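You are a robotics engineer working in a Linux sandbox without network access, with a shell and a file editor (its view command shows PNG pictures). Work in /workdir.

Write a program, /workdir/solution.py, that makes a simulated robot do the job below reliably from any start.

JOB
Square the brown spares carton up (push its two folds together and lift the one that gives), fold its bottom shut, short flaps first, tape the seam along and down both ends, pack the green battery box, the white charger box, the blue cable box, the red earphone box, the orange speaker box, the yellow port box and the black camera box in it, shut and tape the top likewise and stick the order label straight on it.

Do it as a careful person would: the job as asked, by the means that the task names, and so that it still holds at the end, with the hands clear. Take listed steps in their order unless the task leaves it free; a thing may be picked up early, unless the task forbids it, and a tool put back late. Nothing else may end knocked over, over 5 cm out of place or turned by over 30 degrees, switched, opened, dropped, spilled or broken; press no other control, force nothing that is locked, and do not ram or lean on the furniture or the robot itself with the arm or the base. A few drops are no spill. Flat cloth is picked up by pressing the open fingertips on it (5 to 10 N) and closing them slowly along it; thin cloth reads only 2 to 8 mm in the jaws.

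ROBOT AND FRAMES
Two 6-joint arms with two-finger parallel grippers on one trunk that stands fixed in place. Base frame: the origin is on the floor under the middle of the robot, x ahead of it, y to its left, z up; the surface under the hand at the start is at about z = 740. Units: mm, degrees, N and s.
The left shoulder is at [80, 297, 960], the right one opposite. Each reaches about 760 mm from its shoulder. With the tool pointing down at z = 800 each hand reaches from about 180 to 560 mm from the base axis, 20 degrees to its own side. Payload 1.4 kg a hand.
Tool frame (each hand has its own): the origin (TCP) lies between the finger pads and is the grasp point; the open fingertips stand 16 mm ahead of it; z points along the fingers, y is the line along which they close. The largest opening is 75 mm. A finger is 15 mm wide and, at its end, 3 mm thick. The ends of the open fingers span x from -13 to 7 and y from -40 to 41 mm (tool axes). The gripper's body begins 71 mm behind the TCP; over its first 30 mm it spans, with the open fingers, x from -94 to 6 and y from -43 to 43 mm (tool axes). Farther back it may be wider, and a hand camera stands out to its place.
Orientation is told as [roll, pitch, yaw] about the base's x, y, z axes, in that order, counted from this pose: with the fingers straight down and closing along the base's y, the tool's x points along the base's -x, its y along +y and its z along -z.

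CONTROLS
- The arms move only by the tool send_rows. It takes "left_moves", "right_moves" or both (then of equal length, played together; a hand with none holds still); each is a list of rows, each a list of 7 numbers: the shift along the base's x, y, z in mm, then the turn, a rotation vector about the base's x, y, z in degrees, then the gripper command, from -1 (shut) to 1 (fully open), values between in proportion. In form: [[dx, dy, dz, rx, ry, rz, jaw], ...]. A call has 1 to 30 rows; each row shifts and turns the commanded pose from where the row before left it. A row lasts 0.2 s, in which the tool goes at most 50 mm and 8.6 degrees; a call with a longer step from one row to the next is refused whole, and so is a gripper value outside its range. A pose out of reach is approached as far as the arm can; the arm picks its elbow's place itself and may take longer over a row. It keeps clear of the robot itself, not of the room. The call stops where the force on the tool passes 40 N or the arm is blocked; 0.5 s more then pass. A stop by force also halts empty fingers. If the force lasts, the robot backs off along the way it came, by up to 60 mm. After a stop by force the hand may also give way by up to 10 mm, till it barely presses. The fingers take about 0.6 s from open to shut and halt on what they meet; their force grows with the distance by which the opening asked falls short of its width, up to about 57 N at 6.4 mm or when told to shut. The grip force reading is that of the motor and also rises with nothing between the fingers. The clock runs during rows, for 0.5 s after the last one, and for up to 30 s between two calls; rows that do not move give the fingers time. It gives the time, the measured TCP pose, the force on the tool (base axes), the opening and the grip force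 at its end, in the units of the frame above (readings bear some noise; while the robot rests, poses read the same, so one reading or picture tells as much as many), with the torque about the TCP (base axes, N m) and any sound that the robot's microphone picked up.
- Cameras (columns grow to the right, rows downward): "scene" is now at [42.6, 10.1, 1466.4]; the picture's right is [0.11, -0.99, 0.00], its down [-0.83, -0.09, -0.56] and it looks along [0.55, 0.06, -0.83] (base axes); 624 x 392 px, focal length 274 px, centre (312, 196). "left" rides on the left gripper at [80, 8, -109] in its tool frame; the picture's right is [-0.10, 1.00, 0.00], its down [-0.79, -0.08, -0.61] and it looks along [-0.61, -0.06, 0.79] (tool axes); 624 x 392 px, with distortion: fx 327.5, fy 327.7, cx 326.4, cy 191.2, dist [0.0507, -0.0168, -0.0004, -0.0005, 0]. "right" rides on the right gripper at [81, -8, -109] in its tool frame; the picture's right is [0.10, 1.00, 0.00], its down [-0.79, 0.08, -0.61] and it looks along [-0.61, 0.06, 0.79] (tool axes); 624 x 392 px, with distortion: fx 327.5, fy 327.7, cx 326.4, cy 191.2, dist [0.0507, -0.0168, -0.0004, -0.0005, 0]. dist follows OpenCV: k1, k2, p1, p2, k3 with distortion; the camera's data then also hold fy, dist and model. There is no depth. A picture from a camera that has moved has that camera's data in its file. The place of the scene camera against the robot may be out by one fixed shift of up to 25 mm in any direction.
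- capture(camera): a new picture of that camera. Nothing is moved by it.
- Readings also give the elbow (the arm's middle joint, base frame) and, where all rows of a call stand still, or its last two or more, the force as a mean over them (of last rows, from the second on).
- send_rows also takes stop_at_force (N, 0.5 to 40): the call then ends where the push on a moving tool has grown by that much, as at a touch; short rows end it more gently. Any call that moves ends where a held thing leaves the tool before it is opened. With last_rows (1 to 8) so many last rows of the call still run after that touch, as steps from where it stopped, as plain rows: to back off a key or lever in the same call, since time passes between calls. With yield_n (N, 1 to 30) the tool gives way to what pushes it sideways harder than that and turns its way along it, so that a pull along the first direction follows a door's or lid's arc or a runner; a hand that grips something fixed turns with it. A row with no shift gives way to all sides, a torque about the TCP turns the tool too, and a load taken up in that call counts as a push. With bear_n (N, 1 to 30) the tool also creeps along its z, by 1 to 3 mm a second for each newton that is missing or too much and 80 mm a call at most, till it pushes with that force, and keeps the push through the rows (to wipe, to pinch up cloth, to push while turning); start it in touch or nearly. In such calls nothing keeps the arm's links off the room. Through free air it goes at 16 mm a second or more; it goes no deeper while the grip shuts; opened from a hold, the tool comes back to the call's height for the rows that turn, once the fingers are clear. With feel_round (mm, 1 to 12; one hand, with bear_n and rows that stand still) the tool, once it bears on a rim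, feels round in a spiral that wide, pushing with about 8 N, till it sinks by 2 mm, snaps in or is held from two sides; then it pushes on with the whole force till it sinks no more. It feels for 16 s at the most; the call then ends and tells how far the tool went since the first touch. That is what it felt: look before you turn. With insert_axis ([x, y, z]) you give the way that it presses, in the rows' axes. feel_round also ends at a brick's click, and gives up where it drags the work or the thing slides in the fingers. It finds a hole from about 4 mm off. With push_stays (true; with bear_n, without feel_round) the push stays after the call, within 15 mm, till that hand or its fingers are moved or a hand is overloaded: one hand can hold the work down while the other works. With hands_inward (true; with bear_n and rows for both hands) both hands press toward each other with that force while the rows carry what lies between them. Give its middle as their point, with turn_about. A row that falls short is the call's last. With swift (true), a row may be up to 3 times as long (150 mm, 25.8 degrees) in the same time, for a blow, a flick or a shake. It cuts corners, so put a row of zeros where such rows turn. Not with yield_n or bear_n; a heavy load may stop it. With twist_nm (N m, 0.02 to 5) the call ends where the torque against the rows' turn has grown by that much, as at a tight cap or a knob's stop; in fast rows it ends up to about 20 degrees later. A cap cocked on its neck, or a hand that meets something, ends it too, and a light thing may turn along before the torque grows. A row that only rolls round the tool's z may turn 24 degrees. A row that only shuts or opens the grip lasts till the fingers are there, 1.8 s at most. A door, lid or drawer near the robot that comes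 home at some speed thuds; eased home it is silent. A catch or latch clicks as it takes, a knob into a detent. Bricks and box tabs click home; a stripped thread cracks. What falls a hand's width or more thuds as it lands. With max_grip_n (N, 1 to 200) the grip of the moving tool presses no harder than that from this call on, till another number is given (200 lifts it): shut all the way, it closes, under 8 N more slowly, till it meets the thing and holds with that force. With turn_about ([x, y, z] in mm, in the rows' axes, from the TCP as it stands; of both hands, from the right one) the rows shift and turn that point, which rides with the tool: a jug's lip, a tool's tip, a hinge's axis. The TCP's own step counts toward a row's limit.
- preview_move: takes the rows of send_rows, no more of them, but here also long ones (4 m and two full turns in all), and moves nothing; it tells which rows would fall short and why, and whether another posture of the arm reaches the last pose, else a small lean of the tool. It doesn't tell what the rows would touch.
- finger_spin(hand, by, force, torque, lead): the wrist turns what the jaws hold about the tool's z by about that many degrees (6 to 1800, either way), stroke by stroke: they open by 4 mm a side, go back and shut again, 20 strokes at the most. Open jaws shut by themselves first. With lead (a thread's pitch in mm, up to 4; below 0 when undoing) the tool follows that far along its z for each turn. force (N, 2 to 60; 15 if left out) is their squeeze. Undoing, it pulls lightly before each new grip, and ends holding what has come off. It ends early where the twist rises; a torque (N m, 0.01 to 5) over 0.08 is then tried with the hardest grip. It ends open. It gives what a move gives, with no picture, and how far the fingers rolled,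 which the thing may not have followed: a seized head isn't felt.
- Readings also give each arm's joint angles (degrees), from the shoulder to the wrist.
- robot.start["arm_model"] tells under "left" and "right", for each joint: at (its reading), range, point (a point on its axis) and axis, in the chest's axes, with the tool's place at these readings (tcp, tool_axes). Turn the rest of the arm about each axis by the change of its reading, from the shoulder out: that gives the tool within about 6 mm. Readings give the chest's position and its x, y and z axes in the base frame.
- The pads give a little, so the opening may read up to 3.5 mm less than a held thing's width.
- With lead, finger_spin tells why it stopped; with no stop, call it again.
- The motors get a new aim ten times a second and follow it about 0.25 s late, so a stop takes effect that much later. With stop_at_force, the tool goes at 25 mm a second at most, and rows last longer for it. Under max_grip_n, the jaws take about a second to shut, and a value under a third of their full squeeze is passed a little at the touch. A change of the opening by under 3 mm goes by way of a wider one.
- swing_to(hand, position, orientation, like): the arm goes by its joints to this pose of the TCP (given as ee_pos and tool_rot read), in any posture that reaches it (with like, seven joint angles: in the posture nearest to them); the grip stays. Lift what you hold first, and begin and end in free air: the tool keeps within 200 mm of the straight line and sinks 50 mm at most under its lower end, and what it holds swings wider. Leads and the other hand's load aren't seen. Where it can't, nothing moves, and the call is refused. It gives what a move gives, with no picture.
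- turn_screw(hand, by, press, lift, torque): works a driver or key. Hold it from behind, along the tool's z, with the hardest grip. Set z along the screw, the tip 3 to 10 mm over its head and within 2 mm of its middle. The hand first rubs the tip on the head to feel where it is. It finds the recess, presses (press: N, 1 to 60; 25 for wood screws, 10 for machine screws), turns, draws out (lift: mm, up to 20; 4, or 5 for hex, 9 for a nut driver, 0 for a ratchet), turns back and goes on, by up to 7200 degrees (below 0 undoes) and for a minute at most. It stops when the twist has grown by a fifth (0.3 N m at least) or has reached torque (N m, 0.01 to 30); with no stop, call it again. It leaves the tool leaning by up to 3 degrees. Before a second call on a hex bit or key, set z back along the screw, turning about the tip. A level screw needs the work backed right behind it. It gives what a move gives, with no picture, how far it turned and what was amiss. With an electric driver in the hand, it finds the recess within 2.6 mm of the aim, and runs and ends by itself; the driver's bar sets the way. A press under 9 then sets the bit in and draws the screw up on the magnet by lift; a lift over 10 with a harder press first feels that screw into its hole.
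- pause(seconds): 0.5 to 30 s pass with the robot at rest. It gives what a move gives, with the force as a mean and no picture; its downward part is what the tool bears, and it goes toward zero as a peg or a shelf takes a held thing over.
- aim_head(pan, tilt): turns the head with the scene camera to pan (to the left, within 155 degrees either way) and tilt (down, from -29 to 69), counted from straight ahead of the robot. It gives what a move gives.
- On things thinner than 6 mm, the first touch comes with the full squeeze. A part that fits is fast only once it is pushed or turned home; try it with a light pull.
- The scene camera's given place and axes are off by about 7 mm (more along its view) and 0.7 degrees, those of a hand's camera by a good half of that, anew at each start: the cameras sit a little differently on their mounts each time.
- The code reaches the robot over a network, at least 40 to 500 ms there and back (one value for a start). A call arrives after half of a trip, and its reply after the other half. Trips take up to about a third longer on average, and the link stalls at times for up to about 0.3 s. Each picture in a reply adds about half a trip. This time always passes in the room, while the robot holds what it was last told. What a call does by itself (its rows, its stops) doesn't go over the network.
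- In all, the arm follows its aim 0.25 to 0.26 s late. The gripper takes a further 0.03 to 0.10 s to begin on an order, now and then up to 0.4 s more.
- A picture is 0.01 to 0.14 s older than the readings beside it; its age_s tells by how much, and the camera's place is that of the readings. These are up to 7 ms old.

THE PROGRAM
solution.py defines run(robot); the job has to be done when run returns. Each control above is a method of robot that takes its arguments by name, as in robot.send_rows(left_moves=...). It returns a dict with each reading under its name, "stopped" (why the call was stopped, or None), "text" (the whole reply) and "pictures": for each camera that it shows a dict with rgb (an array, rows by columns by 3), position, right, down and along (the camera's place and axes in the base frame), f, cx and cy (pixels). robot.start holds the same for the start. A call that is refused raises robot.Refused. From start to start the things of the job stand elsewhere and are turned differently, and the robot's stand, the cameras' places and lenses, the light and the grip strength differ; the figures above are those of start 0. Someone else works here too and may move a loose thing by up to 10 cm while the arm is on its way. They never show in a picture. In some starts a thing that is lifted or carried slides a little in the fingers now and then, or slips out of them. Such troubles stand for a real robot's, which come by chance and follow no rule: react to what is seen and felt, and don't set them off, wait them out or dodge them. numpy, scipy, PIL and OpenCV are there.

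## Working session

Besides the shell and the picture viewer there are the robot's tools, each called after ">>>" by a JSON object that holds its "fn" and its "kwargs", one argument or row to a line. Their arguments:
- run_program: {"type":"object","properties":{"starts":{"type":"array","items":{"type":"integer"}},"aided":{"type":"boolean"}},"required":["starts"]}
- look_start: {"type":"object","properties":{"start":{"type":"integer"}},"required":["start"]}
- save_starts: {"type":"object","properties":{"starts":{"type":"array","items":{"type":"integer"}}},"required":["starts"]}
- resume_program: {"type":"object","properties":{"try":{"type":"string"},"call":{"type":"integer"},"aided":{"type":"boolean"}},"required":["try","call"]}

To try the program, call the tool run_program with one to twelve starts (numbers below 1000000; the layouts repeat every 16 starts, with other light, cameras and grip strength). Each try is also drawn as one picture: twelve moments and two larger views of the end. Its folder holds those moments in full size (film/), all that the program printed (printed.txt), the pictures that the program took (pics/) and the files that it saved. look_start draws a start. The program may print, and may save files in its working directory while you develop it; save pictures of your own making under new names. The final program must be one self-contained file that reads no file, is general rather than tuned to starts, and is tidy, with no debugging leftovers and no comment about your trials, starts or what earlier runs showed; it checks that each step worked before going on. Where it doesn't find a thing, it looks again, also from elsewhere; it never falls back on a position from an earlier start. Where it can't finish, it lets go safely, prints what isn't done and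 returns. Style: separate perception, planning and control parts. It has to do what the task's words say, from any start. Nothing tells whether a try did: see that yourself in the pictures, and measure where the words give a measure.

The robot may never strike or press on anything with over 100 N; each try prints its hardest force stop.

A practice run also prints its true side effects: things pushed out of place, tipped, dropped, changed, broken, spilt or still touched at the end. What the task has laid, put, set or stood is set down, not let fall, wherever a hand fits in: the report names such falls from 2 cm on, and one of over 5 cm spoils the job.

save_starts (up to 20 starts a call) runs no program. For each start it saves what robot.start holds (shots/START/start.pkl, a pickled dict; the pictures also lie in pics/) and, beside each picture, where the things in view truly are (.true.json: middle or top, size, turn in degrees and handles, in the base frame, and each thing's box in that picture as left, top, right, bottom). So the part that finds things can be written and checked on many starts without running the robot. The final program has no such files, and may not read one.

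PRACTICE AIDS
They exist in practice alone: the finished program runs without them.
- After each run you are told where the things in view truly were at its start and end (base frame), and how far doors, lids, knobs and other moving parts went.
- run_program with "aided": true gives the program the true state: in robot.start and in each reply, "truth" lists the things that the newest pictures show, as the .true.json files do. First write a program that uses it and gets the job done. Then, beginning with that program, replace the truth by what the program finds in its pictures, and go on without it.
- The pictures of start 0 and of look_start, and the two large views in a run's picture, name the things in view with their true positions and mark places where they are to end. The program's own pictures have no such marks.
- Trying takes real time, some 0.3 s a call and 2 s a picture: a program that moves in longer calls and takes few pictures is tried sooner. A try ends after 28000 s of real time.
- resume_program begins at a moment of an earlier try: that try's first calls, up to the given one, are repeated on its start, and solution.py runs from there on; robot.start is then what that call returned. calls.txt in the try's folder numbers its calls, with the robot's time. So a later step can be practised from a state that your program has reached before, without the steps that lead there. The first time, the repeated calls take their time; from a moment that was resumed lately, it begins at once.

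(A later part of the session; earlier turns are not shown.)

```bash
cd /workdir; cat src/kin.py src/cam.py src/rig.py
```

```text
import math

import cv2
import numpy as np
from scipy import ndimage, optimize
from scipy.spatial.transform import Rotation

UP = np.array([0.0, 0.0, 1.0])
TOOL_DOWN = np.diag([-1.0, 1.0, -1.0])
HANDS = ("left", "right")


def vec(*values):
    return np.array(values, float)


def unit(v):
    v = np.asarray(v, float)
    return v / np.linalg.norm(v)


def sin(degrees):
    return math.sin(math.radians(degrees))


def cos(degrees):
    return math.cos(math.radians(degrees))


def atan2(y, x):
    return math.degrees(math.atan2(y, x))


def wrap(degrees, period=360.0):
    return (degrees + period / 2) % period - period / 2


def rot_x(a):
    return np.array([[1, 0, 0], [0, cos(a), -sin(a)], [0, sin(a), cos(a)]])


def rot_y(a):
    return np.array([[cos(a), 0, sin(a)], [0, 1, 0], [-sin(a), 0, cos(a)]])


def rot_z(a):
    return np.array([[cos(a), -sin(a), 0], [sin(a), cos(a), 0], [0, 0, 1]])


def from_rotvec(degrees):
    return cv2.Rodrigues(np.radians(np.asarray(degrees, float)))[0]


def to_rotvec(R):
    return np.degrees(Rotation.from_matrix(R).as_rotvec())


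def from_rpy(rpy):
    return rot_z(rpy[2]) @ rot_y(rpy[1]) @ rot_x(rpy[0]) @ TOOL_DOWN


def tool_axes(z, x):
    z = unit(z)
    x = unit(np.asarray(x, float) - z * np.dot(x, z))
    return np.column_stack([x, np.cross(z, x), z])


class Pose:
    """A rigid frame: origin p and axes R."""

    def __init__(self, p=(0, 0, 0), R=None):
        self.p = np.array(p, float)
        self.R = np.eye(3) if R is None else np.array(R, float)

    def __matmul__(self, other):
        return Pose(self.p + self.R @ other.p, self.R @ other.R)

    def __call__(self, points):
        return np.asarray(points, float) @ self.R.T + self.p

    def inv(self):
        return Pose(-self.R.T @ self.p, self.R.T)

    def shifted(self, by):
        return Pose(self.p + by, self.R)

    def toward(self, other, share):
        turn = to_rotvec(other.R @ self.R.T)
        return Pose(self.p + share * (other.p - self.p), from_rotvec(share * turn) @ self.R)

    def gap(self, other):
        return np.linalg.norm(other.p - self.p), np.linalg.norm(to_rotvec(other.R @ self.R.T))


class Kinematics:
    LOW = vec(-148, -88, 2, -88, 2, -118)
    HIGH = vec(173, 118, 175, 88, 178, 118)
    UPPER, FORE, FORE_BEND, WRIST = 264.0, math.hypot(245, 60), atan2(60, 245), 74.0
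    TCP = vec(44.0, 0.0, 166.3)

    def __init__(self, hand):
        self.side = 1.0 if hand == "right" else -1.0
        self.base = vec(60.0, -300.0 * self.side, 960.0)

    def chain(self, q):
        turn = rot_z(self.side * q[0])
        shoulder = self.base + turn @ vec(20, 0, 0)
        elbow = shoulder + turn @ rot_y(q[1]) @ UP * self.UPPER
        wrist = elbow + turn @ rot_y(q[1] + q[2] - self.FORE_BEND) @ UP * self.FORE
        pitched = turn @ rot_y(q[1] + q[2] + q[3] - 180)
        knuckle = wrist - pitched @ UP * self.WRIST
        R = pitched @ rot_x(-self.side * (q[4] - 90)) @ rot_z(-self.side * q[5]) @ TOOL_DOWN
        points = [self.base, shoulder, elbow, wrist, knuckle, knuckle]
        axes = [self.side * UP, turn[:, 1], turn[:, 1], turn[:, 1], -self.side * pitched[:, 0], self.side * R[:, 2]]
        return np.array(points), np.array(axes), Pose(knuckle + R @ self.TCP, R)

    def forward(self, q):
        return self.chain(q)[2]

    def jacobian(self, q):
        points, axes, tool = self.chain(q)
        return np.vstack([np.cross(axes, tool.p - points).T / 1000, axes.T])

    def inverse(self, pose):
        knuckle = pose.p - pose.R @ self.TCP - self.base
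        heading = atan2(knuckle[1], knuckle[0])
        M = rot_z(-heading) @ pose.R @ TOOL_DOWN
        pitch = atan2(M[0, 2], M[2, 2])
        swing = -math.degrees(math.asin(np.clip(M[1, 2], -1, 1)))
        roll = atan2(M[1, 0], M[1, 1])
        out = math.hypot(knuckle[0], knuckle[1]) - 20 + self.WRIST * sin(pitch)
        up = knuckle[2] + self.WRIST * cos(pitch)
        bend = (out ** 2 + up ** 2 - self.UPPER ** 2 - self.FORE ** 2) / (2 * self.UPPER * self.FORE)
        if abs(bend) > 1:
            return None
        bend = math.degrees(math.acos(bend))
        shoulder = atan2(out, up) - atan2(self.FORE * sin(bend), self.UPPER + self.FORE * cos(bend))
        elbow = bend + self.FORE_BEND
        return vec(self.side * heading, shoulder, elbow, wrap(pitch + 180 - shoulder - elbow),
                   90 - self.side * swing, -self.side * roll)

    def margin(self, pose):
        q = self.inverse(pose)
        if q is None:
            return -90.0
        return min((q - self.LOW).min(), (self.HIGH - q).min(), q[2] - self.FORE_BEND - 5)
TABLE = 740.0


class Camera:
    """A picture with its lens and its place (x right, y down, z along the view)."""

    def __init__(self, picture, pose=None):
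        self.picture = picture
        self.rgb = np.ascontiguousarray(picture["rgb"])
        self.K = np.array([[picture["f"], 0, picture["cx"]], [0, picture.get("fy", picture["f"]), picture["cy"]], [0, 0, 1.0]])
        self.dist = np.array(picture.get("dist", np.zeros(5)), float)
        self.pose = pose or Pose(picture["position"], tool_axes(picture["along"], picture["right"]))

    def placed(self, pose):
        return Camera(self.picture, pose)

    def project(self, points):
        local = self.pose.inv()(points)
        xy = local[..., :2] / np.maximum(local[..., 2:], 1e-3)
        r2 = np.minimum((xy ** 2).sum(-1, keepdims=True), 2.5)
        xy = xy * (1 + self.dist[0] * r2 + self.dist[1] * r2 ** 2)
        return xy * self.K[[0, 1], [0, 1]] + self.K[:2, 2] - 0.5

    def rays(self, pixels):
        pixels = np.asarray(pixels, float)
        xy = cv2.undistortPoints(pixels.reshape(-1, 1, 2) + 0.5, self.K, self.dist).reshape(pixels.shape)
        return np.concatenate([xy, np.ones_like(xy[..., :1])], -1) @ self.pose.R.T

    def on_plane(self, pixels, height, normal=UP):
        rays = self.rays(pixels)
        return self.pose.p + rays * ((height - self.pose.p @ normal) / (rays @ normal))[..., None]

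    def sample(self, points, image=None):
        px = self.project(points).astype(np.float32)
        return cv2.remap(self.rgb if image is None else image, px[..., 0], px[..., 1], cv2.INTER_LINEAR)
class Failed(Exception):
    """A step that cannot be carried through."""


class Aim:
    """Where a hand is to be, how far open, and with what force it is to push there."""

    def __init__(self, pose, jaw=None, push=(0, 0, 0)):
        self.pose, self.jaw, self.push = pose, jaw, np.array(push, float)

    def toward(self, other, share):
        return Aim(self.pose.toward(other.pose, share), self.jaw + share * (other.jaw - self.jaw),
                   self.push + share * (other.push - self.push))


class Arm:
    """One arm: turns wanted true poses into commands that allow for offsets, friction and load."""

    STIFFNESS = vec(80, 80, 80, 10, 10, 10)
    FRICTION = vec(0.42, 1.12, 1.0, 1.0, 1.1, 0.97)
    DROOP = vec(0, 0.18, 0.1, 0, 0, 0)
    FLEX = vec(0.0, 0.0, 0.0, 1.0, 1.0, 1.0)
    TIP = vec(-3, 0, 16)

    def __init__(self, hand, readings):
        self.hand = hand
        self.kin = Kinematics(hand)
        self.offset = np.zeros(6)
        self.read(readings)
        self.restart()
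        self.aim = Aim(self.pose, self.width if self.width > 3 else 0.0)
        self.weight, self.weight_at, self.push_at = 0.0, np.zeros(3), self.TIP

    def read(self, readings):
        self.joints = np.delete(np.array(readings[self.hand + "_joint angles"], float), 2)
        self.read_pose = Pose(readings[self.hand + "_ee_pos"], from_rpy(readings[self.hand + "_tool_rot"]))
        self.width = readings[self.hand + "_gripper_width"]
        self.force = np.array(readings[self.hand + "_wrist_force"], float)

    def restart(self):
        self.command, self.sent = self.read_pose, self.joints
        self.lead = np.zeros(6)
        self.trim = np.zeros(6)
        self.wanted = self.joints + self.offset

    @property
    def torque(self):
        """What the joints exert beyond the arm's own weight and friction."""
        return np.radians(self.sent - self.joints - self.lead * self.FRICTION + self.DROOP) * self.STIFFNESS

    @property
    def angles(self):
        return self.joints + self.offset - self.FLEX * self.torque

    @property
    def pose(self):
        return self.kin.forward(self.angles)

    def push(self):
        """The force that the hand exerts at its working point."""
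        points, axes, tool = self.kin.chain(self.angles)
        levers = np.cross(axes, tool(self.push_at) - points) / 1000
        torque = self.torque - np.cross(axes, tool(self.weight_at) - points) @ UP * self.weight / 1000
        trust = 1 / (np.radians(self.FRICTION) * self.STIFFNESS)
        return np.linalg.lstsq(levers * trust[:, None], torque * trust, rcond=None)[0]

    def lacking(self, direction):
        """The further force along a direction that would bring the working point to its aim."""
        points, axes, tool = self.kin.chain(self.angles)
        levers = np.cross(axes, tool(self.push_at) - points) @ direction
        return (self.aim.pose(self.push_at) - tool(self.push_at)) @ direction / np.sum(levers ** 2 / self.STIFFNESS / 1000)

    def give(self, q, push):
        points, axes, tool = self.kin.chain(q)
        torque = np.zeros(6)
        for force, at in ((push, self.push_at), (UP * self.weight, self.weight_at)):
            torque += np.cross(axes, tool(at) - points) @ force / 1000
        return np.degrees(torque / self.STIFFNESS) + self.FLEX * torque

    def rows_to(self, aim):
        q = self.kin.inverse(aim.pose)
        if q is None or (q < self.kin.LOW - 6).any() or (q > self.kin.HIGH + 6).any():
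            raise Failed(f"the {self.hand} hand cannot reach {np.round(aim.pose.p)} {q}")
        self.lead = np.clip(self.lead + (q - self.wanted) / 0.25, -1, 1)
        self.wanted, self.aim = q, aim
        q = q - self.offset + self.lead * self.FRICTION - self.DROOP + self.give(q, aim.push) + self.trim
        self.sent = np.clip(q, self.kin.LOW + vec(1, 1, 17, 0.5, 1, 1), self.kin.HIGH - 0.5)
        target = self.kin.forward(self.sent)
        step = np.r_[target.p - self.command.p, to_rotvec(target.R @ self.command.R.T)]
        self.command = target
        return step


class Rig:
    """Both arms and the cameras."""

    def __init__(self, robot):
        self.robot = robot
        self.reply = robot.start
        self.arms = {hand: Arm(hand, robot.start) for hand in HANDS}
        self.left, self.right = self.arms["left"], self.arms["right"]

    def take(self, reply):
        self.reply = reply
        for arm in self.arms.values():
            arm.read(reply)

    def play(self, tracks, **options):
        """Play one aim a row for each hand in tracks; False if the robot stopped on the way."""
        rows = {hand: [] for hand in tracks}
        for aims in zip(*tracks.values()):
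            steps = [self.arms[hand].rows_to(aim) for hand, aim in zip(tracks, aims)]
            parts = math.ceil(max(max(np.linalg.norm(s[:3]) / 49, np.linalg.norm(s[3:]) / 8.4, 0.1) for s in steps))
            for hand, aim, step in zip(tracks, aims, steps):
                rows[hand] += [[*map(float, step / parts), float(np.clip(aim.jaw / 37.5 - 1, -1, 1))]] * parts
        for first in range(0, len(rows[hand]), 30):
            self.take(self.robot.send_rows(**{h + "_moves": r[first:first + 30] for h, r in rows.items()}, **options))
            halted = [h for h in tracks if self.reply["stopped"] or h + " hand out of reach" in self.reply["text"]]
            if halted:
                for hand in halted:
                    arm = self.arms[hand]
                    arm.restart()
                    arm.aim = Aim(arm.pose, arm.aim.jaw)
                return False
        return True

    def move(self, speed=150.0, turn=38.0, rest=0, grip=None, **ways):
        """Lead hands through their aims (or poses) on straight lines, in step with each other."""
        ways = {hand: list(way) if isinstance(way, (list, tuple)) else [way] for hand, way in ways.items()}
        tracks = {hand: [] for hand in ways}
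        at = {hand: self.arms[hand].aim for hand in ways}
        for index in range(max(map(len, ways.values()))):
            goals = {}
            for hand, way in ways.items():
                goal = way[min(index, len(way) - 1)]
                goal = goal if isinstance(goal, Aim) else Aim(goal)
                goals[hand] = Aim(goal.pose, at[hand].jaw if goal.jaw is None else goal.jaw, goal.push)
            gaps = [at[hand].pose.gap(goals[hand].pose) for hand in ways]
            count = math.ceil(max(max(far / speed, angle / turn, 0.01) for far, angle in gaps) / 0.2)
            for hand in ways:
                tracks[hand] += [at[hand].toward(goals[hand], (k + 1) / count) for k in range(count)]
            at = goals
        options = {} if grip is None else {"max_grip_n": grip}
        return self.play({hand: track + track[-1:] * rest for hand, track in tracks.items()}, **options)

    def travel(self, **goals):
        """Bring hands to aims by their joints."""
        goals = {hand: goal if isinstance(goal, Aim) else Aim(goal) for hand, goal in goals.items()}
        ends = {hand: (self.arms[hand].wanted, self.arms[hand].kin.inverse(goal.pose)) for hand, goal in goals.items()}
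        if any(b is None for a, b in ends.values()):
            raise Failed("a pose is out of reach")
        count = math.ceil(max(np.abs(b - a).max() for a, b in ends.values()) / 5) + 1
        tracks = {}
        for hand, (a, b) in ends.items():
            arm = self.arms[hand]
            jaw = arm.aim.jaw if goals[hand].jaw is None else goals[hand].jaw
            tracks[hand] = [Aim(arm.kin.forward(a + (b - a) * (k + 1) / count), jaw) for k in range(count)]
        return self.play(tracks)

    def jaws(self, rest=3, grip=None, **widths):
        aims = {hand: Aim(self.arms[hand].aim.pose, width, self.arms[hand].aim.push) for hand, width in widths.items()}
        return self.move(rest=rest, grip=grip, **aims)

    def look(self, name):
        return Camera(self.robot.capture(camera=name)["pictures"][name])
```

```bash
cd /workdir; for f in geo devlog devutil carton aid sq hd gun0 t1 t2 e13 e15 state; do echo "#### $f"; cat src/$f.py | cut -c1-260; done; cat mk.sh st.py
```

```text
#### geo
class Block:
    """A cuboid that hands have to keep clear of."""

    def __init__(self, pose, size):
        self.pose, self.half = pose, np.asarray(size, float) / 2

    def distance(self, points):
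        beyond = np.abs((points - self.pose.p) @ self.pose.R) - self.half
        return np.linalg.norm(np.maximum(beyond, 0), axis=-1) + np.minimum(beyond.max(-1), 0)


def beads(a, b, count):
    return np.linspace(a, b, count)


def hand_balls(jaw):
    """Balls (x, y, z, radius) that outline a hand, in its tool frame."""
    balls = [beads((-44, 0, -110, 29), (-44, 0, -166, 31), 3), beads((20, 0, -95, 8), (80, 0, -118, 20), 4),
             beads((-84, -18, -100, 13), (-84, 18, -100, 13), 3)]
    for side in (-1, 1):
        inner, outer = side * jaw / 2, side * (jaw / 2 + 3)
        root = side * (jaw / 2 + 25)
        balls += [beads((-91, side * 34, -80, 10), (1, side * 34, -80, 10), 7),
                  beads((4, outer, 16, 0), (7, root, -50, 0), 8), beads((-11, outer, 16, 0), (-30, root, -50, 0), 8),
                  beads((-11, inner, 16, 0), (-90, inner, -70, 0), 12), beads((7, root, -70, 0), (-50, root, -70, 0), 5)]
    return np.vstack(balls)


def arm_balls(kin, q, jaw):
    """Balls that outline the forearm, the wrist and the hand, in the base frame."""
    points, axes, tool = kin.chain(q)
    hand = hand_balls(jaw)
    elbow, wrist, knuckle = points[2:5]
    ahead = -kin.side * axes[4]
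    links = ((elbow, wrist, 40, 6), (wrist, knuckle + 60 * ahead, 30, 3))
    return np.vstack([np.c_[tool(hand[:, :3]), hand[:, 3]]] + [beads((*a, r), (*b, r), n) for a, b, r, n in links])


def clearance(balls, blocks):
    return min(((block.distance(balls[:, :3]) - balls[:, 3]).min() for block in blocks), default=np.inf)


def between(a, b):
    return (np.linalg.norm(a[:, None, :3] - b[:, :3], axis=-1) - a[:, None, 3] - b[:, 3]).min()
#### devlog
import pickle, traceback, signal, time, os, threading
class Watchdog(BaseException): pass
_W={'t0':time.time(),'cpu':time.process_time(),'limit':1500}
def _watch():
    import _thread
    for _ in range(100000):
        time.sleep(2)
        over=max(time.process_time()-_W['cpu']-60,time.time()-_W['t0']-_W['limit']-200)
        if over>0: _thread.interrupt_main()
        if over>30: os._exit(3)
def _arm_watchdog():
    def bite(*a): raise Watchdog('cpu')
    try:
        signal.signal(signal.SIGPROF,bite); signal.setitimer(signal.ITIMER_PROF,60,5)
    except ValueError:
        if not _W.get('th'): _W['th']=threading.Thread(target=_watch,daemon=True); _W['th'].start(); print('thread watchdog')
    _W['cpu']=time.process_time()
    if time.time()-_W['t0']>_W['limit']: raise Watchdog('real time')
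np.set_printoptions(precision=1,suppress=True,linewidth=200)
def to_rpy(R): return Rotation.from_matrix(R@TOOL_DOWN).as_euler('xyz',degrees=True)
class Logged:
    def __init__(s,robot):
        s._r=robot; s.start=robot.start; s.Refused=robot.Refused; s.n=globals().get('N0',0); s.state=None; s.f=open('log.pkl','wb'); s._put('start',{},robot.start); s.truth={}
        s._tr(robot.start); _W['t0']=time.time(); _arm_watchdog()
    def _tr(s,r):
        for t in r.get('truth') or []: s.truth[t['name'].replace('brown spares ','')]=t
    def _put(s,name,kw,r):
        d=dict(r); d['pictures']={c:dict(p,rgb=cv2.imencode('.png',p['rgb'])[1]) for c,p in r.get('pictures',{}).items()}
        pickle.dump((s.n,name,kw,d),s.f); s.f.flush()
    def note(s,**kw):
        pickle.dump((s.n,'note',kw,{}),s.f); s.f.flush()
    def __getattr__(s,name):
        fn=getattr(s._r,name)
        def call(**kw):
            s.n+=1; _arm_watchdog()
            r=fn(**kw); s._put(name,kw,dict(r,state=s.state() if s.state else None)); s._tr(r); return r
        return call
#### devutil
KEEP={}
def freeze(o):
    if isinstance(o,dict): return {k:freeze(v) for k,v in o.items()}
    if isinstance(o,(list,tuple)): return type(o)(freeze(v) for v in o)
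    if type(o).__name__ in globals() and hasattr(o,'__dict__'): return {'__c':type(o).__name__,'__d':freeze(o.__dict__)}
    return o.copy() if isinstance(o,np.ndarray) else o
def thaw(o):
    if isinstance(o,dict):
        if '__c' in o: x=object.__new__(globals()[o['__c']]); x.__dict__.update(thaw(o['__d'])); return x
        return {k:thaw(v) for k,v in o.items()}
    if isinstance(o,(list,tuple)): return type(o)(thaw(v) for v in o)
    return o
KNOWN=('time_s','left_','right_','chest','head pan','left joints','right joints','stops so far')
def dev(robot,state=None):
    robot=Logged(robot)
    if 'STATE' in globals(): robot.start=dict(pickle.loads(READ),**robot.start)
    rig=Rig(robot)
    robot.state=lambda:freeze({'arms':{h:{k:v for k,v in a.__dict__.items() if k!='kin'} for h,a in rig.arms.items()},'keep':KEEP})
    if 'STATE' in globals():
        S=thaw(pickle.loads(STATE)); KEEP.update(S['keep'])
        for h,a in rig.arms.items(): a.__dict__.update(S['arms'][h])
        if 'left_ee_pos' in robot.start: rig.take(robot.start)
    take=rig.take
    def take2(r):
        take(r)
        extra=[l for l in r['text'].split('\n') if not l.startswith(KNOWN)]
        if extra: print('   #%d !!'%robot.n,' | '.join(extra)[:330])
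    rig.take=take2
    return robot,rig
def setoff(rig,l,r):
    for a,o in ((rig.left,l),(rig.right,r)):
        a.offset=vec(*o); a.restart(); a.aim=Aim(a.pose,a.aim.jaw)
def hs(rig,*hands):
    return ' '.join('%s err%s %s F%s w%.1f'%(h[0].upper(),a.pose.p-a.aim.pose.p,to_rotvec(a.pose.R@a.aim.pose.R.T),a.push(),a.width) for h,a in rig.arms.items() if h in (hands or HANDS))
def tr(rig,tag='',cam='scene',hands=(),things=()):
    r=rig.robot.capture(camera=cam); T={t['name'].replace('brown spares ',''):t for t in r.get('truth') or []}
    c=T.get('carton')
    s=' '.join('%s=%d'%(''.join(w[0] for w in n.split()[1:]).replace('f','F',1 if n.split()[1]=='front' else 0),t['now']) for n,t in sorted(T.items(),key=lambda e:e[0].split()[::-1]) if 'now' in t and 'carton' in n)
    print('#%d %.0fs %s'%(rig.robot.n,rig.reply['time_s'],tag),(c['centre'],c['yaw'],c['tilt']) if c else '',s,'|',hs(rig,*hands))
    for n in things:
        for m in T:
            if n in m: print('    ',T[m])
    return T
def tip(p,R): return Pose(vec(*p)-R@Arm.TIP,R)
OFF={8:([-0.4,0,0,0.8,0.5,0],[0.7,-0.8,0.6,-1,1.9,-1]),0:([0.07,-0.44,0.59,0.93,3.37,-4.36],[-0.34,-0.55,0.87,-0.22,0.7,3.5])}
def lookat(arm,eye,target,roll=0):
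    """tool pose whose camera is at eye and has target in the free upper part of the picture; best roll near given"""
    best=None; d=unit(vec(*target)-eye); v=unit(vec(-0.36,0,0.93)); A=tool_axes(v,[1,0,0])
    for r in range(-180,180,10):
        R=tool_axes(d,[0,0,-1] if abs(d[2])<.95 else [-1,0,0])@rot_z(r)@A.T; P=Pose(vec(*eye)-R@vec(80,0,-109),R)
        s=min(arm.kin.margin(P),15)-abs(wrap(r-roll))*0.05
        if best is None or s>best[0]: best=s,P
    return best[1]
#### carton
class Carton:
    """The carton's frame has x along the long walls, y across and z from bottom to top."""

    LONG, WIDE, HIGH, CARD, FLAP = 240.0, 170.0, 101.0, 3.5, 85.0

    def __init__(self, pose, angle=90.0):
        self.pose, self.angle = pose, angle
#### aid
def true_carton(rig,cams=('scene',)):
    T={}
    for c in cams: T.update({t['name'].replace('brown spares ',''):t for t in rig.robot.capture(camera=c)['truth']})
    return carton_from_truth(T)
def carton_from_truth(T):
    P=[];N=[]
    for n,t in T.items():
        w=n.split()
        if w[0]!='carton' or n in('carton inside','carton leaflet'): continue
        if len(w)==1: N.append(('front',0)); P.append(t['centre'])
        elif w[2]=='wall': N.append((w[1],0)); P.append(t['centre'])
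        else: N.append((w[1],(1 if w[2]=='top' else -1)*(50.5 if w[1] in('front','back') else 47))); P.append(t['pivot'])
    a=np.mean([180-T[n]['now'] if 'back' in n else T[n]['now'] for n in ('carton back wall','carton left wall','carton right wall') if n in T] or [90])
    e=vec(-cos(a),sin(a),0); m=vec(sin(a),cos(a),0)
    W={'front':-85*e-[0,1.75,0],'back':85*e+[0,1.75,0],'left':[120,0,0]+1.75*m,'right':[-120,0,0]-1.75*m}
    M=np.array([W[w]+[0,0,z] for w,z in N]); P=np.array(P,float)
    R=Rotation.align_vectors(P-P.mean(0),M-M.mean(0))[0].as_matrix()
    c=Carton(Pose(P.mean(0)-R@M.mean(0),R),a); c.res=np.abs(c.pose(M)-P).max()
    c.flaps={''.join(w[0] for w in n.split()[1:3]):t['now'] for n,t in sorted(T.items(),key=lambda e:e[0].split()[::-1]) if n.endswith('flap')}
    return c
def tc(rig,tag='',cams=('scene',),hands=()):
    c=true_carton(rig,cams); R=c.pose.R
    print('#%d %s'%(rig.robot.n,tag),c.pose.p.round(),'h%.0f Z'%atan2(R[1,0],R[0,0]),(R[:,2]*57).round(),'a%.0f r%.0f'%(c.angle,c.res),' '.join('%s%.0f'%i for i in c.flaps.items()),hs(rig,*hands) if hands else '')
    return c
#### sq
def park(rig): rig.travel(left=Aim(Pose([270,330,1030],from_rpy([0,-25,0])),0),right=Aim(Pose([270,-330,1030],from_rpy([0,-25,0])),0))
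def square(rig,C,shift=70,tops=(145,)):
    W=48
    RL=lambda r:C.R@from_rpy([-r,-10,0]); RR=lambda r:C.R@from_rpy([r,-20,0])
    low=vec(-3,-W/2,16); rig.right.push_at=low
    cage=lambda p,r:Pose(C(p)-RR(r)@low,RR(r))
    rig.travel(left=Aim(tip(C([0,135,60]),RL(17)),0),right=Aim(cage([0,-302,80],24),W))
    rig.move(left=tip(C([0,132,12]),RL(17)),right=cage([0,-302,15],24),speed=80)
    rig.move(left=tip(C([0,128,0]),RL(17)),right=cage([0,-302,5],24),speed=30)
    def aims(f,a,rl=20,rr=24,s=0,down=0):
        Cc=vec(0,-120-170*cos(a),3.5+170*sin(a)); d=unit(vec(0,120,3.5)-Cc)
        depth=np.interp(a,[0,30],[4,W*sin(rr)-4]); out=max(depth/math.tan(math.radians(180-a))+3.5/sin(a),-depth*0.4) if a>30 else -2
        return Aim(tip(C([0,124-s-(18*cos(a)/sin(a) if s else 0),20 if s else 0]),RL(rl)),push=-C.R@d*f*[1,1,0]-UP*(0 if s else 1.5)),Aim(cage(Cc+[0,-out-s,-depth],rr),push=C.R@d*f-down*UP)
    def sq(*A,**k):
        l,r=zip(*[aims(*a) for a in A]); rig.move(left=l,right=r,speed=50,turn=20,**k)
    sq((3,2),(3,2),(6,2),(6,2),rest=1); tc(rig,'6',hands=HANDS); assert rig.left.push()[1]<-3
    sq((10,6),(12,12),(16,12),(20,12),(24,12),rest=4); tc(rig,'12',hands=HANDS)
    assert rig.left.push()[1]<-10
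    sq((22,16),(18,22),(12,30),(9,40),(6,50,25),(5,60,30)); tc(rig,'60',hands=HANDS)
    sq((5,60,30,24,1,2),(4,70,32,24,shift),(4,80,34,24,shift),(3.5,95,38,24,shift)); tc(rig,'95',hands=HANDS)
    A=lambda a,f:aims(0,a,0,np.interp(a,[90,140],[24,14]),shift,f)[1]
    rig.move(right=aims(3,95,0,24,shift,8)[1])
    rig.move(left=rig.left.aim.pose.shifted(C.R@[0,40,10])); rig.move(left=rig.left.aim.pose.shifted(C.R@[0,140,100])); tc(rig,'alone',hands=['right'])
    back=95; assert true_carton(rig).angle>70
    for k,(top,wait) in enumerate(tops):
        rig.move(right=[aims(np.interp(a,[95,125],[3,0]),a,0,np.interp(a,[90,140],[24,14]),shift,np.interp(a,[100,140],[8,4]))[1] for a in np.linspace(back,top,5)],speed=60,rest=2); tc(rig,'top',hands=['right'])
        if wait: rig.take(rig.robot.pause(seconds=wait))
        back=top-50
        rig.move(right=[A(a,f) for a,f in zip(np.linspace(top,back,5),(3,2,1,0,0))],speed=60); tc(rig,'back',hands=['right'])
        at=rig.right.aim.pose
        rig.move(right=at.shifted(C.R@[0,-30,40]),speed=60); c=tc(rig,'free')
        if k<len(tops)-1:
            back=c.angle-5; rig.move(right=[A(back,0).pose.shifted([0,0,45]),A(back,0)])
    rig.right.push_at=Arm.TIP
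    return c
#### hd
def margin(rig,ways): return min(rig.arms[h].kin.margin(a.pose if isinstance(a,Aim) else a) for h,w in ways.items() for a in w)
SIDE={'left':1,'right':-1}
def pinch_aim(F,hand,half,at,pitch,force,gap=0,lean=37,lift=0):
    s=SIDE[hand]; R=F.R@from_rpy([-s*lean,pitch,0])
    return Aim(tip(F([at[0],s*(half+2+gap),at[1]]),R),0,-s*force*F.R[:,1]+lift*UP)
def pinch(rig,frames,pitches,half,at,force=7):
    ways={h:[pinch_aim(F,h,half,at,p,force,lift=0.4) for F,p in zip(frames,pitches)] for h in HANDS}
    a=lambda k,g,f=0:{h:pinch_aim(frames[k],h,half,at,pitches[k],f,g) for h in HANDS}
    rig.travel(**a(0,55)); rig.move(**a(0,8),speed=100); rig.move(**a(0,0,2),speed=20); rig.move(**a(0,0,force),rest=1); tc(rig,'pinched',hands=HANDS)
    n=len(frames)//2
    rig.move(**{h:w[:n] for h,w in ways.items()},speed=80,turn=20); tc(rig,'mid',hands=HANDS)
    rig.move(**{h:w[n:] for h,w in ways.items()},speed=80,turn=20); tc(rig,'end',hands=HANDS)
    rig.move(**a(-1,0,2)); rig.move(**a(-1,8),speed=20); rig.move(**a(-1,55))
def tumble(rig,F,half,ahead,down,at,goal,yaw):
    y0=atan2(F.R[1,0],F.R[0,0]); best=None
    def frame(t):
        s=min(t/60,1); R=rot_z(y0+s*(yaw-y0))@rot_y(t); edge=vec(ahead,0,-down)
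        e0=F(edge); e1=vec(*goal,0)+rot_z(yaw)@rot_y(90)@edge
        e=e0+s*(e1-e0); e[2]=TABLE+np.interp(t,[0,10,50,65,90],[0,7,7,-3,-1])
        return Pose(e-R@edge,R)
    ts=np.linspace(0,90,10); frames=[frame(t) for t in ts]
    for p0 in range(-80,-30,5):
        for p1 in range(-25,11,5):
            ps=[min(p0+t,p1)-t for t in ts]
            m=margin(rig,{h:[pinch_aim(frames[k],h,half,at,ps[k],0,g) for k,g in ((0,55),(0,0),(3,0),(6,0),(9,0),(9,55))] for h in HANDS})
            sc=min(m,7)*100+p1-p0
            if best is None or sc>best[0]: best=sc,ps,p0,p1,m
    print('tumble',best[2:])
    pinch(rig,frames,best[1],half,at)
def shift(rig,F,half,at,goal,yaw):
    y0=atan2(F.R[1,0],F.R[0,0])
    frames=[Pose(F.p+s*(vec(*goal,F.p[2])-F.p)+UP*z,rot_z(y0+s*(yaw-y0))) for s,z in ((0,0),(0,6),(.25,6),(.5,6),(.75,6),(1,6),(1,-1))]
    m,p=max((margin(rig,{h:[pinch_aim(G,h,half,at,p,0,g) for G in frames for g in (0,55)] for h in HANDS}),p) for p in range(-55,0,5))
    print('shift',m,p); pinch(rig,frames,[p]*len(frames),half,at)
def upframe(c,k=0):
    """level frame at the centre with y along the carton's axis k, pointing left"""
    n=c.pose.R[:,k]*np.sign(c.pose.R[1,k]); return Pose(c.pose.p,rot_z(atan2(n[1],n[0])-90))
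def flap_aim(U,hand,half,z0,th,r,R,f,off,x=0):
    s=SIDE[hand]; m=vec(0,s*cos(th),sin(th))
    return Aim(tip(U(vec(x,s*(half-r*sin(th)),z0+r*cos(th))+m*off),U.R@R),0,-f*U.R@m)
def shorts(rig,U,top=147):
    A=lambda th,f,off:{h:flap_aim(U,h,120,47,th,63,rot_y(-12)@rot_z(-90*SIDE[h])@from_rpy([0,-22,0]),f,off) for h in HANDS}
    W=lambda L:{h:[A(*l)[h] for l in L] for h in HANDS}
    print('shorts',margin(rig,W([(0,0,60),(30,0,10),(90,0,0),(147,0,0)])))
    rig.travel(**A(0,0,60))
    rig.move(**W([(0,0,25),(20,1,16),(40,2,11),(65,3,8),(90,3,6)]),speed=70); tc(rig,'s90',hands=HANDS)
    rig.move(**W([(110,3,8),(130,3,10),(top,3,11)]),speed=60,rest=1); tc(rig,'stop',hands=HANDS)
    rig.move(**W([(120,1,9),(90,0,8),(60,0,30),(35,0,50)]),speed=100)
    park(rig); return tc(rig,'shorts done')
#### gun0
ROLLER=vec(140,-57,0)
def gunpose(P,h,lam):
    e=vec(cos(h),sin(h),0); R=tool_axes([sin(h),-cos(h),0],sin(lam)*e-cos(lam)*UP)
    return Pose(vec(*P)-R@ROLLER,R)
#### t1
def best(rig,hand,options,tag=''):
    m,k,w=max(((margin(rig,{hand:w}),k,w) for k,w in options),key=lambda e:e[0]); print('  best',tag,round(m),k); return w
def seamframe(c):
    e=c.pose.R[:,0]*np.sign(c.pose.R[:,0]@[1,-1,0]); return Pose(c.pose.p,rot_z(atan2(e[1],e[0])))
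def drag(rig,c,goal,h):
    S=seamframe(c); G=Pose([*goal,S.p[2]],rot_z(h))
    def way(n,p):
        g=Pose([0,n*86.7,135.5-12],from_rpy([0,p,0]))
        return [(S@g).shifted(UP*45)]+[S.toward(G,t)@g for t in np.linspace(0,1,5)]+[(G@g).shifted(UP*45)]
    w=best(rig,'left',[((n,p),way(n,p)) for n in(-1,1) for p in range(-40,1,10)],'drag')
    rig.move(left=Aim(rig.left.aim.pose.shifted(UP*40),50)); rig.travel(left=Aim(w[0],50)); rig.move(left=w[1],speed=80); rig.jaws(left=0); tc(rig,'gripped',hands=['left'])
    rig.move(left=w[2:-1],speed=60,turn=20,rest=1); tc(rig,'dragged',hands=['left']); rig.jaws(left=50); rig.move(left=w[-1])
    rig.move(left=Pose([300,250,1070],from_rpy([0,-25,0])))
DIRECT=Pose([-52,-18,-3],from_rpy([0,-32,0])); TURNED=Pose([-48,-18,-3],from_rpy([0,-20,0])@rot_z(180))
def hold_gun(arm,grasp):
    arm.weight_at=grasp.inv()([15,-10,-4]); arm.push_at=grasp.inv()(ROLLER); arm.weight=4.1
def free_gun(arm): arm.weight=0; arm.push_at=Arm.TIP
def turn_gun(rig,G,G2):
    R=rig.right; g=G@DIRECT
    print('turn',margin(rig,{'right':[G2@DIRECT]}),margin(rig,{'right':[G2@TURNED,(G2@TURNED).shifted(UP*90)]}))
    rig.travel(right=Aim(g.shifted([0,0,70]),45)); rig.move(right=g,speed=60,rest=2); rig.jaws(right=0,rest=4)
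    hold_gun(R,DIRECT); rig.move(right=[g.shifted(UP*60),(G2@DIRECT).shifted(UP*60),(G2@DIRECT).shifted(UP*12)],speed=100); rig.move(right=G2@DIRECT,speed=25)
    free_gun(R); rig.jaws(right=0,rest=1); rig.jaws(right=50); rig.move(right=(G2@DIRECT).shifted(UP*90))
def longs(rig,S):
    def A(hand,th,f,off,s,R,jaw=0,r=63):
        k=SIDE[hand]; m=vec(0,k*cos(th),sin(th)); t=vec(-3,-jaw/2,16)
        return Aim(Pose(S(vec(s,k*(85-r*sin(th)),50.5+r*cos(th))+m*off)-S.R@R@t,S.R@R),jaw,-f*S.R@m)
    steps=[(0,0,50),(0,0,20),(20,1,12),(40,2,9),(65,3,6),(90,4,4)]
    wl=best(rig,'left',[(p,[A('left',*t,-60,from_rpy([-np.interp(t[0],[40,90],[25,5]),p,0]),50,70) for t in steps]) for p in(-40,-35)],'longL')
    wr=best(rig,'right',[((p,r),[A('right',*t,50,from_rpy([r,p,0])) for t in steps]) for p in range(-30,1,10) for r in (30,40)],'longR')
    rig.travel(left=wl[0],right=wr[0]); rig.move(left=wl[1:3],right=wr[1:3],speed=60); tc(rig,'20',hands=HANDS); rig.move(left=wl[3],right=wr[3],speed=60); c=tc(rig,'40',hands=HANDS)
    assert c.flaps['bb']>20
    rig.move(left=wl[4:],right=wr[4:],speed=60); c=tc(rig,'l90',hands=HANDS); assert c.flaps['bb']>70
    st=tip(S([-60,0,54]),S.R@from_rpy([0,-40,0]))
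    rig.move(left=[Aim(tip(S([-60,40,55]),S.R@from_rpy([8,-40,0])).shifted(UP*3),50,-UP*3),Aim(tip(S([-60,0,55]),S.R@from_rpy([8,-40,0])).shifted(UP*3),50,-UP*3-S.R[:,1]*1.5),Aim(st,50,-UP*8)],speed=40,rest=2); tc(rig,'straddle',hands=HANDS)
    rig.move(right=wr[-1].pose.shifted(S.R@[0,-40,50])); rig.travel(right=Pose([330,-330,1000],from_rpy([0,-25,0])))
    return tc(rig,'held',hands=['left'])
#### t2
def wait(rig,s):
    for k in range(math.ceil(s/30)): rig.take(rig.robot.pause(seconds=s/math.ceil(s/30)))
def reshorts(rig,U,top,hold):
    A=lambda th,f,off:{h:flap_aim(U,h,120,47,th,63,rot_y(-12)@rot_z(-90*SIDE[h])@from_rpy([0,-22,0]),f,off) for h in HANDS}
    W=lambda L:{h:[A(*l)[h] for l in L] for h in HANDS}
    rig.travel(**A(55,0,30))
    rig.move(**W([(75,0,8),(90,1,6),(110,2,8),(130,3,10),(top,3,11)]),speed=60,rest=1); tc(rig,'stop',hands=HANDS); wait(rig,hold); tc(rig,'held',hands=HANDS)
    rig.move(**W([(120,1,9),(90,0,8),(55,0,30)]),speed=100); tc(rig,'free'); wait(rig,5)
    return tc(rig,'free 5')
def longs(rig,S,s=-50):
    W=38
    def A(hand,th,f,off,R,r=63):
        k=SIDE[hand]; m=vec(0,k*cos(th),sin(th))
        return Aim(tip(S(vec(s,k*(85-r*sin(th)),50.5+r*cos(th))+m*off),S.R@R),0,-f*S.R@m)
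    RR={'left':from_rpy([-25,-40,0]),'right':from_rpy([45,-10,0])}; f={h:4 for h in HANDS}
    AA=lambda th,off,k=1:{h:A(h,th,f[h]*k,off,RR[h],66 if h=='left' else np.interp(th,[40,90],[62,50])) for h in HANDS}
    rig.travel(**AA(0,50,0)); rig.move(**AA(0,8,0),speed=60)
    for th in (8,20,35,50,65,80,90):
        a=AA(th,4); rig.move(**a,speed=50)
        for h in HANDS: f[h]=float(np.clip(f[h]+0.8*rig.arms[h].lacking(unit(a[h].push)),2,10))
        c=tc(rig,'th%d %.1f %.1f'%(th,*f.values()),hands=HANDS)
    assert c.flaps['bb']>70; wr=[a['right']]
    def B(w,roll,f):
        R=S.R@from_rpy([roll,-40,0]); return Aim(Pose(S([s,21,54.5])-R@vec(-3,w/2,16),R),w,-UP*f)
    rig.move(left=[B(W/2,-25,6),B(W,-25,6),B(W,-25,6),B(W,0,6),B(W,0,9)],speed=40,rest=2); tc(rig,'straddle',hands=HANDS)
    rig.move(left=B(W,0,12),right=[wr[-1].pose,wr[-1].pose.shifted(S.R@[0,-60,40])],speed=80); rig.travel(right=Pose([330,-330,1000],from_rpy([0,-25,0])))
    return tc(rig,'held',cams=('scene','left'),hands=['left'])
def taper(rig,S,h):
    def A(s,z,lam,fs=0,fz=0,n=0): return Aim(gunpose(S([s,n,54+z+4]),h,lam)@KEEP['grasp'],0,S.R@[fs,0,fz])
    def st(tag):
        R=rig.right; M=R.pose@KEEP['grasp'].inv(); c=tc(rig,tag); Q=seamframe(c)
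        print('     roller',Q.inv()(M(ROLLER))-[0,0,54],'lam%.0f'%atan2(M.R[:,0]@S.R[:,0],-M.R[2,0]),'F',S.R.T@R.push(),'L',Q.inv()(rig.left.pose(Arm.TIP)),S.R.T@rig.left.push())
    return A,st
#### e13
def run(robot):
    robot,rig=dev(robot)
    S=KEEP['S']; h=atan2(S.R[1,0],S.R[0,0]); A,st=taper(rig,S,h)
    L=rig.left.aim; RS=S.R@from_rpy([-38,-20,0]); side=tip(S([10,60,57]),RS); print(rig.left.kin.margin(side))
    rig.move(right=A(85,8,22,0,-6),left=[Aim(L.pose,None,-UP*3),L.pose.shifted(S.R@[-5,0,12])],speed=60); st('lifted')
    rig.move(left=[L.pose.shifted(S.R@[-20,80,20]),Aim(side.shifted(S.R@[-40,40,25]),0),side.shifted(UP*12)])
    LA=lambda f,fz=10:Aim(side,0,S.R@[f,0,-fz])
    rig.move(left=[LA(0,2),LA(0,6),LA(0,10)],speed=40); st('aside')
    rig.move(right=[A(60,8,26,-1,-6),A(40,8,28,-1,-6),A(35,8,28),A(30,30,28),A(-10,30,30),A(-15,8,31),A(-20,8,31,-1,-6)],speed=60); st('hop')
    rig.move(right=[A(-100,8,38,-1,-6)],speed=60); st('along')
    rig.move(right=[A(-116,8,41,-1,-3),A(-127,8,43,-1,-1),A(-140,4,45,-1,0),A(-144,-16,47,0,-0.5)],left=LA(0,14),speed=30); st('corner')
    rig.move(right=[A(-136,-20,47,2),A(-136,-20,47,4)],left=LA(-2,14),speed=30); st('in')
    rig.move(right=A(-136,-62,47,5,-1),left=LA(-3,14),speed=40); st('down')
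    for lam in (42,37,32,27,20,12):
        rig.move(right=A(-136,-62,lam,5),turn=15); st('tilt%d'%lam)
        if 'snap' in rig.reply.get('heard',''): break
    rig.move(right=[A(-138,-62,lam-3,0),A(-160,-62,25,0)],left=LA(0,14),speed=40); st('off')
    rig.move(right=A(-165,40,25,0),left=[side,side.shifted(S.R@[0,60,60])],speed=80); st('away')
    g=Pose([442,-323,769],rot_z(80))@KEEP['grasp']
    rig.move(right=A(0,50,25,n=-170)); rig.travel(right=g.shifted(UP*170)); rig.move(right=g.shifted(UP*12),speed=100); rig.move(right=g,speed=25)
    free_gun(rig.right); rig.jaws(right=0,rest=1); rig.jaws(right=50); rig.move(right=g.shifted(UP*150)); park(rig); tr(rig,things=['gun'])
    for hand,eye,at in (('left',[-270,20,90],[-120,0,30]),('left',[-40,60,190],[0,0,54])):
        rig.travel(**{hand:Aim(lookat(rig.arms[hand],S(eye),S(at)),75)}); robot.capture(camera=hand); park(rig)
    tc(rig)
#### e15
def run(robot):
    robot,rig=dev(robot); R=rig.right
    Lb=Pose([651,-319,815],rot_z(-44)); S=seamframe(tc(rig)); Lc=S@Pose([25,-42,54])
    def st(tag,cams=('right',),F=Lc):
        T={}
        for c in cams: T={t['name']:t for t in robot.capture(camera=c)['truth']}.get('order label',T)
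        print(robot.n,tag,T and F.inv()(T['centre']),[T.get(k) for k in('yaw','tilt','foot_top_z')],F.inv()(R.pose(Arm.TIP)),R.push(),R.width)
    rig.travel(left=Aim(lookat(rig.left,vec(520,170,960),vec(690,20,830)).shifted(UP*0),75)) if 0 else 0
    def G(F,dip,back=0,z=0,x=0):
        Rr=F.R@rot_y(dip)@rot_z(45)@from_rpy([0,-90,0])@rot_z(-90); return tip(F([-41+x,-14,z])-Rr[:,2]*back,Rr)
    print([round(R.kin.margin(p)) for p in (G(Lb,15),G(Lc,15),G(Lc,35))])
    rig.travel(right=Aim(G(Lb,15,50,120),26)); rig.move(right=G(Lb,15,50,-5),speed=80)
    rig.move(right=G(Lb,15,0,-2),speed=30,rest=1); rig.move(right=Aim(G(Lb,15,0,6),0),rest=3); st('shut',F=Lb)
    rig.move(right=[G(Lb,15,0,30),G(Lb,5,0,200,-50)],speed=80); 
    rig.travel(right=G(Lc,5,0,90)); st('over',('scene','right'))
    RL=S.R@from_rpy([-35,-25,0]); LT=lambda x,y,z,f=0:Aim(tip(Lc([x,y,z]),RL),0,-UP*f)
    rig.travel(left=LT(45,60,60))
    rig.move(right=G(Lc,10,0,55,12),speed=40); st('55')
    rig.move(right=G(Lc,15,0,40,9),speed=40); st('40')
    rig.move(right=G(Lc,22,0,25,4),speed=40); st('25',('scene','right'))
    rig.move(left=[LT(42,0,25),LT(42,0,4),LT(42,0,3,5)],speed=50,rest=2); st('pressed')
    rig.move(right=G(Lc,30,0,18,3),speed=40); st('18')
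    rig.move(right=Aim(G(Lc,30,0,18,3),14),rest=3); st('open')
    rig.move(right=G(Lc,30,25,18,3),speed=25); st('back')
    rig.move(right=G(Lc,30,45,30,3),speed=40); st('back',('scene','right'))
    rig.move(left=LT(-48,0,3,4),speed=40); st('wiped',('scene','right'))
    rig.move(left=[LT(-48,0,3),LT(-48,20,70)],speed=60); park(rig); st('end',('scene',)); tc(rig)
    rig.travel(right=Aim(lookat(R,vec(480,-120,1060),vec(700,-20,830)),75)); robot.capture(camera='right')
#### state
N0=177
STATE=b'\x80\x04\x95\xdf\x0c\x00\x00\x00\x00\x00\x00}\x94(\x8c\x04arms\x94}\x94(\x8c\x04left\x94}\x94(\x8c\x04hand\x94\x8c\x04left\x94\x8c\x06offset\x94\x8c\x16numpy._core.multiarray\x94\x8c\x0c_reconstruct\x94\x93\x94\x8c\x05numpy\x94\x8c\x07ndarray\x94\x93\x
READ=b"\x80\x04\x95\xd1\x07\x00\x00\x00\x00\x00\x00}\x94(\x8c\x07stopped\x94N\x8c\x04text\x94XR\x03\x00\x00time_s: 404.1\nleft_ee_pos: [270.1, 326.4, 1034.6]\nleft_tool_rot: [0.2, -26.5, -1.3]\nleft_wrist_force: [1.5, -0.7, 3.3]\nleft_moment: [0.06, -0.11, -0.
#!/bin/bash
cd /workdir/src; cat kin.py cam.py rig.py devlog.py devutil.py "$@" > ../solution.py; python3 -m py_compile ../solution.py; date
# st.py RUN CALL -> src/state.py (program state at that call, for resume_program; put state.py in mk.sh args)
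import sys; from lib import *
L=load(sys.argv[1],False); n=int(sys.argv[2])
e=[r for k,fn,kw,r in L if k==n and fn not in('note','start')][0]
rd=[r for k,fn,kw,r in L if k<=n and 'left_ee_pos' in r][-1]
rd={k:v for k,v in rd.items() if k not in('state','pictures','truth')}
open('src/state.py','w').write('N0=%d\nSTATE=%r\nREAD=%r\n'%(int(sys.argv[3]) if len(sys.argv)>3 else n,pickle.dumps(e['state']),pickle.dumps(rd)))
```

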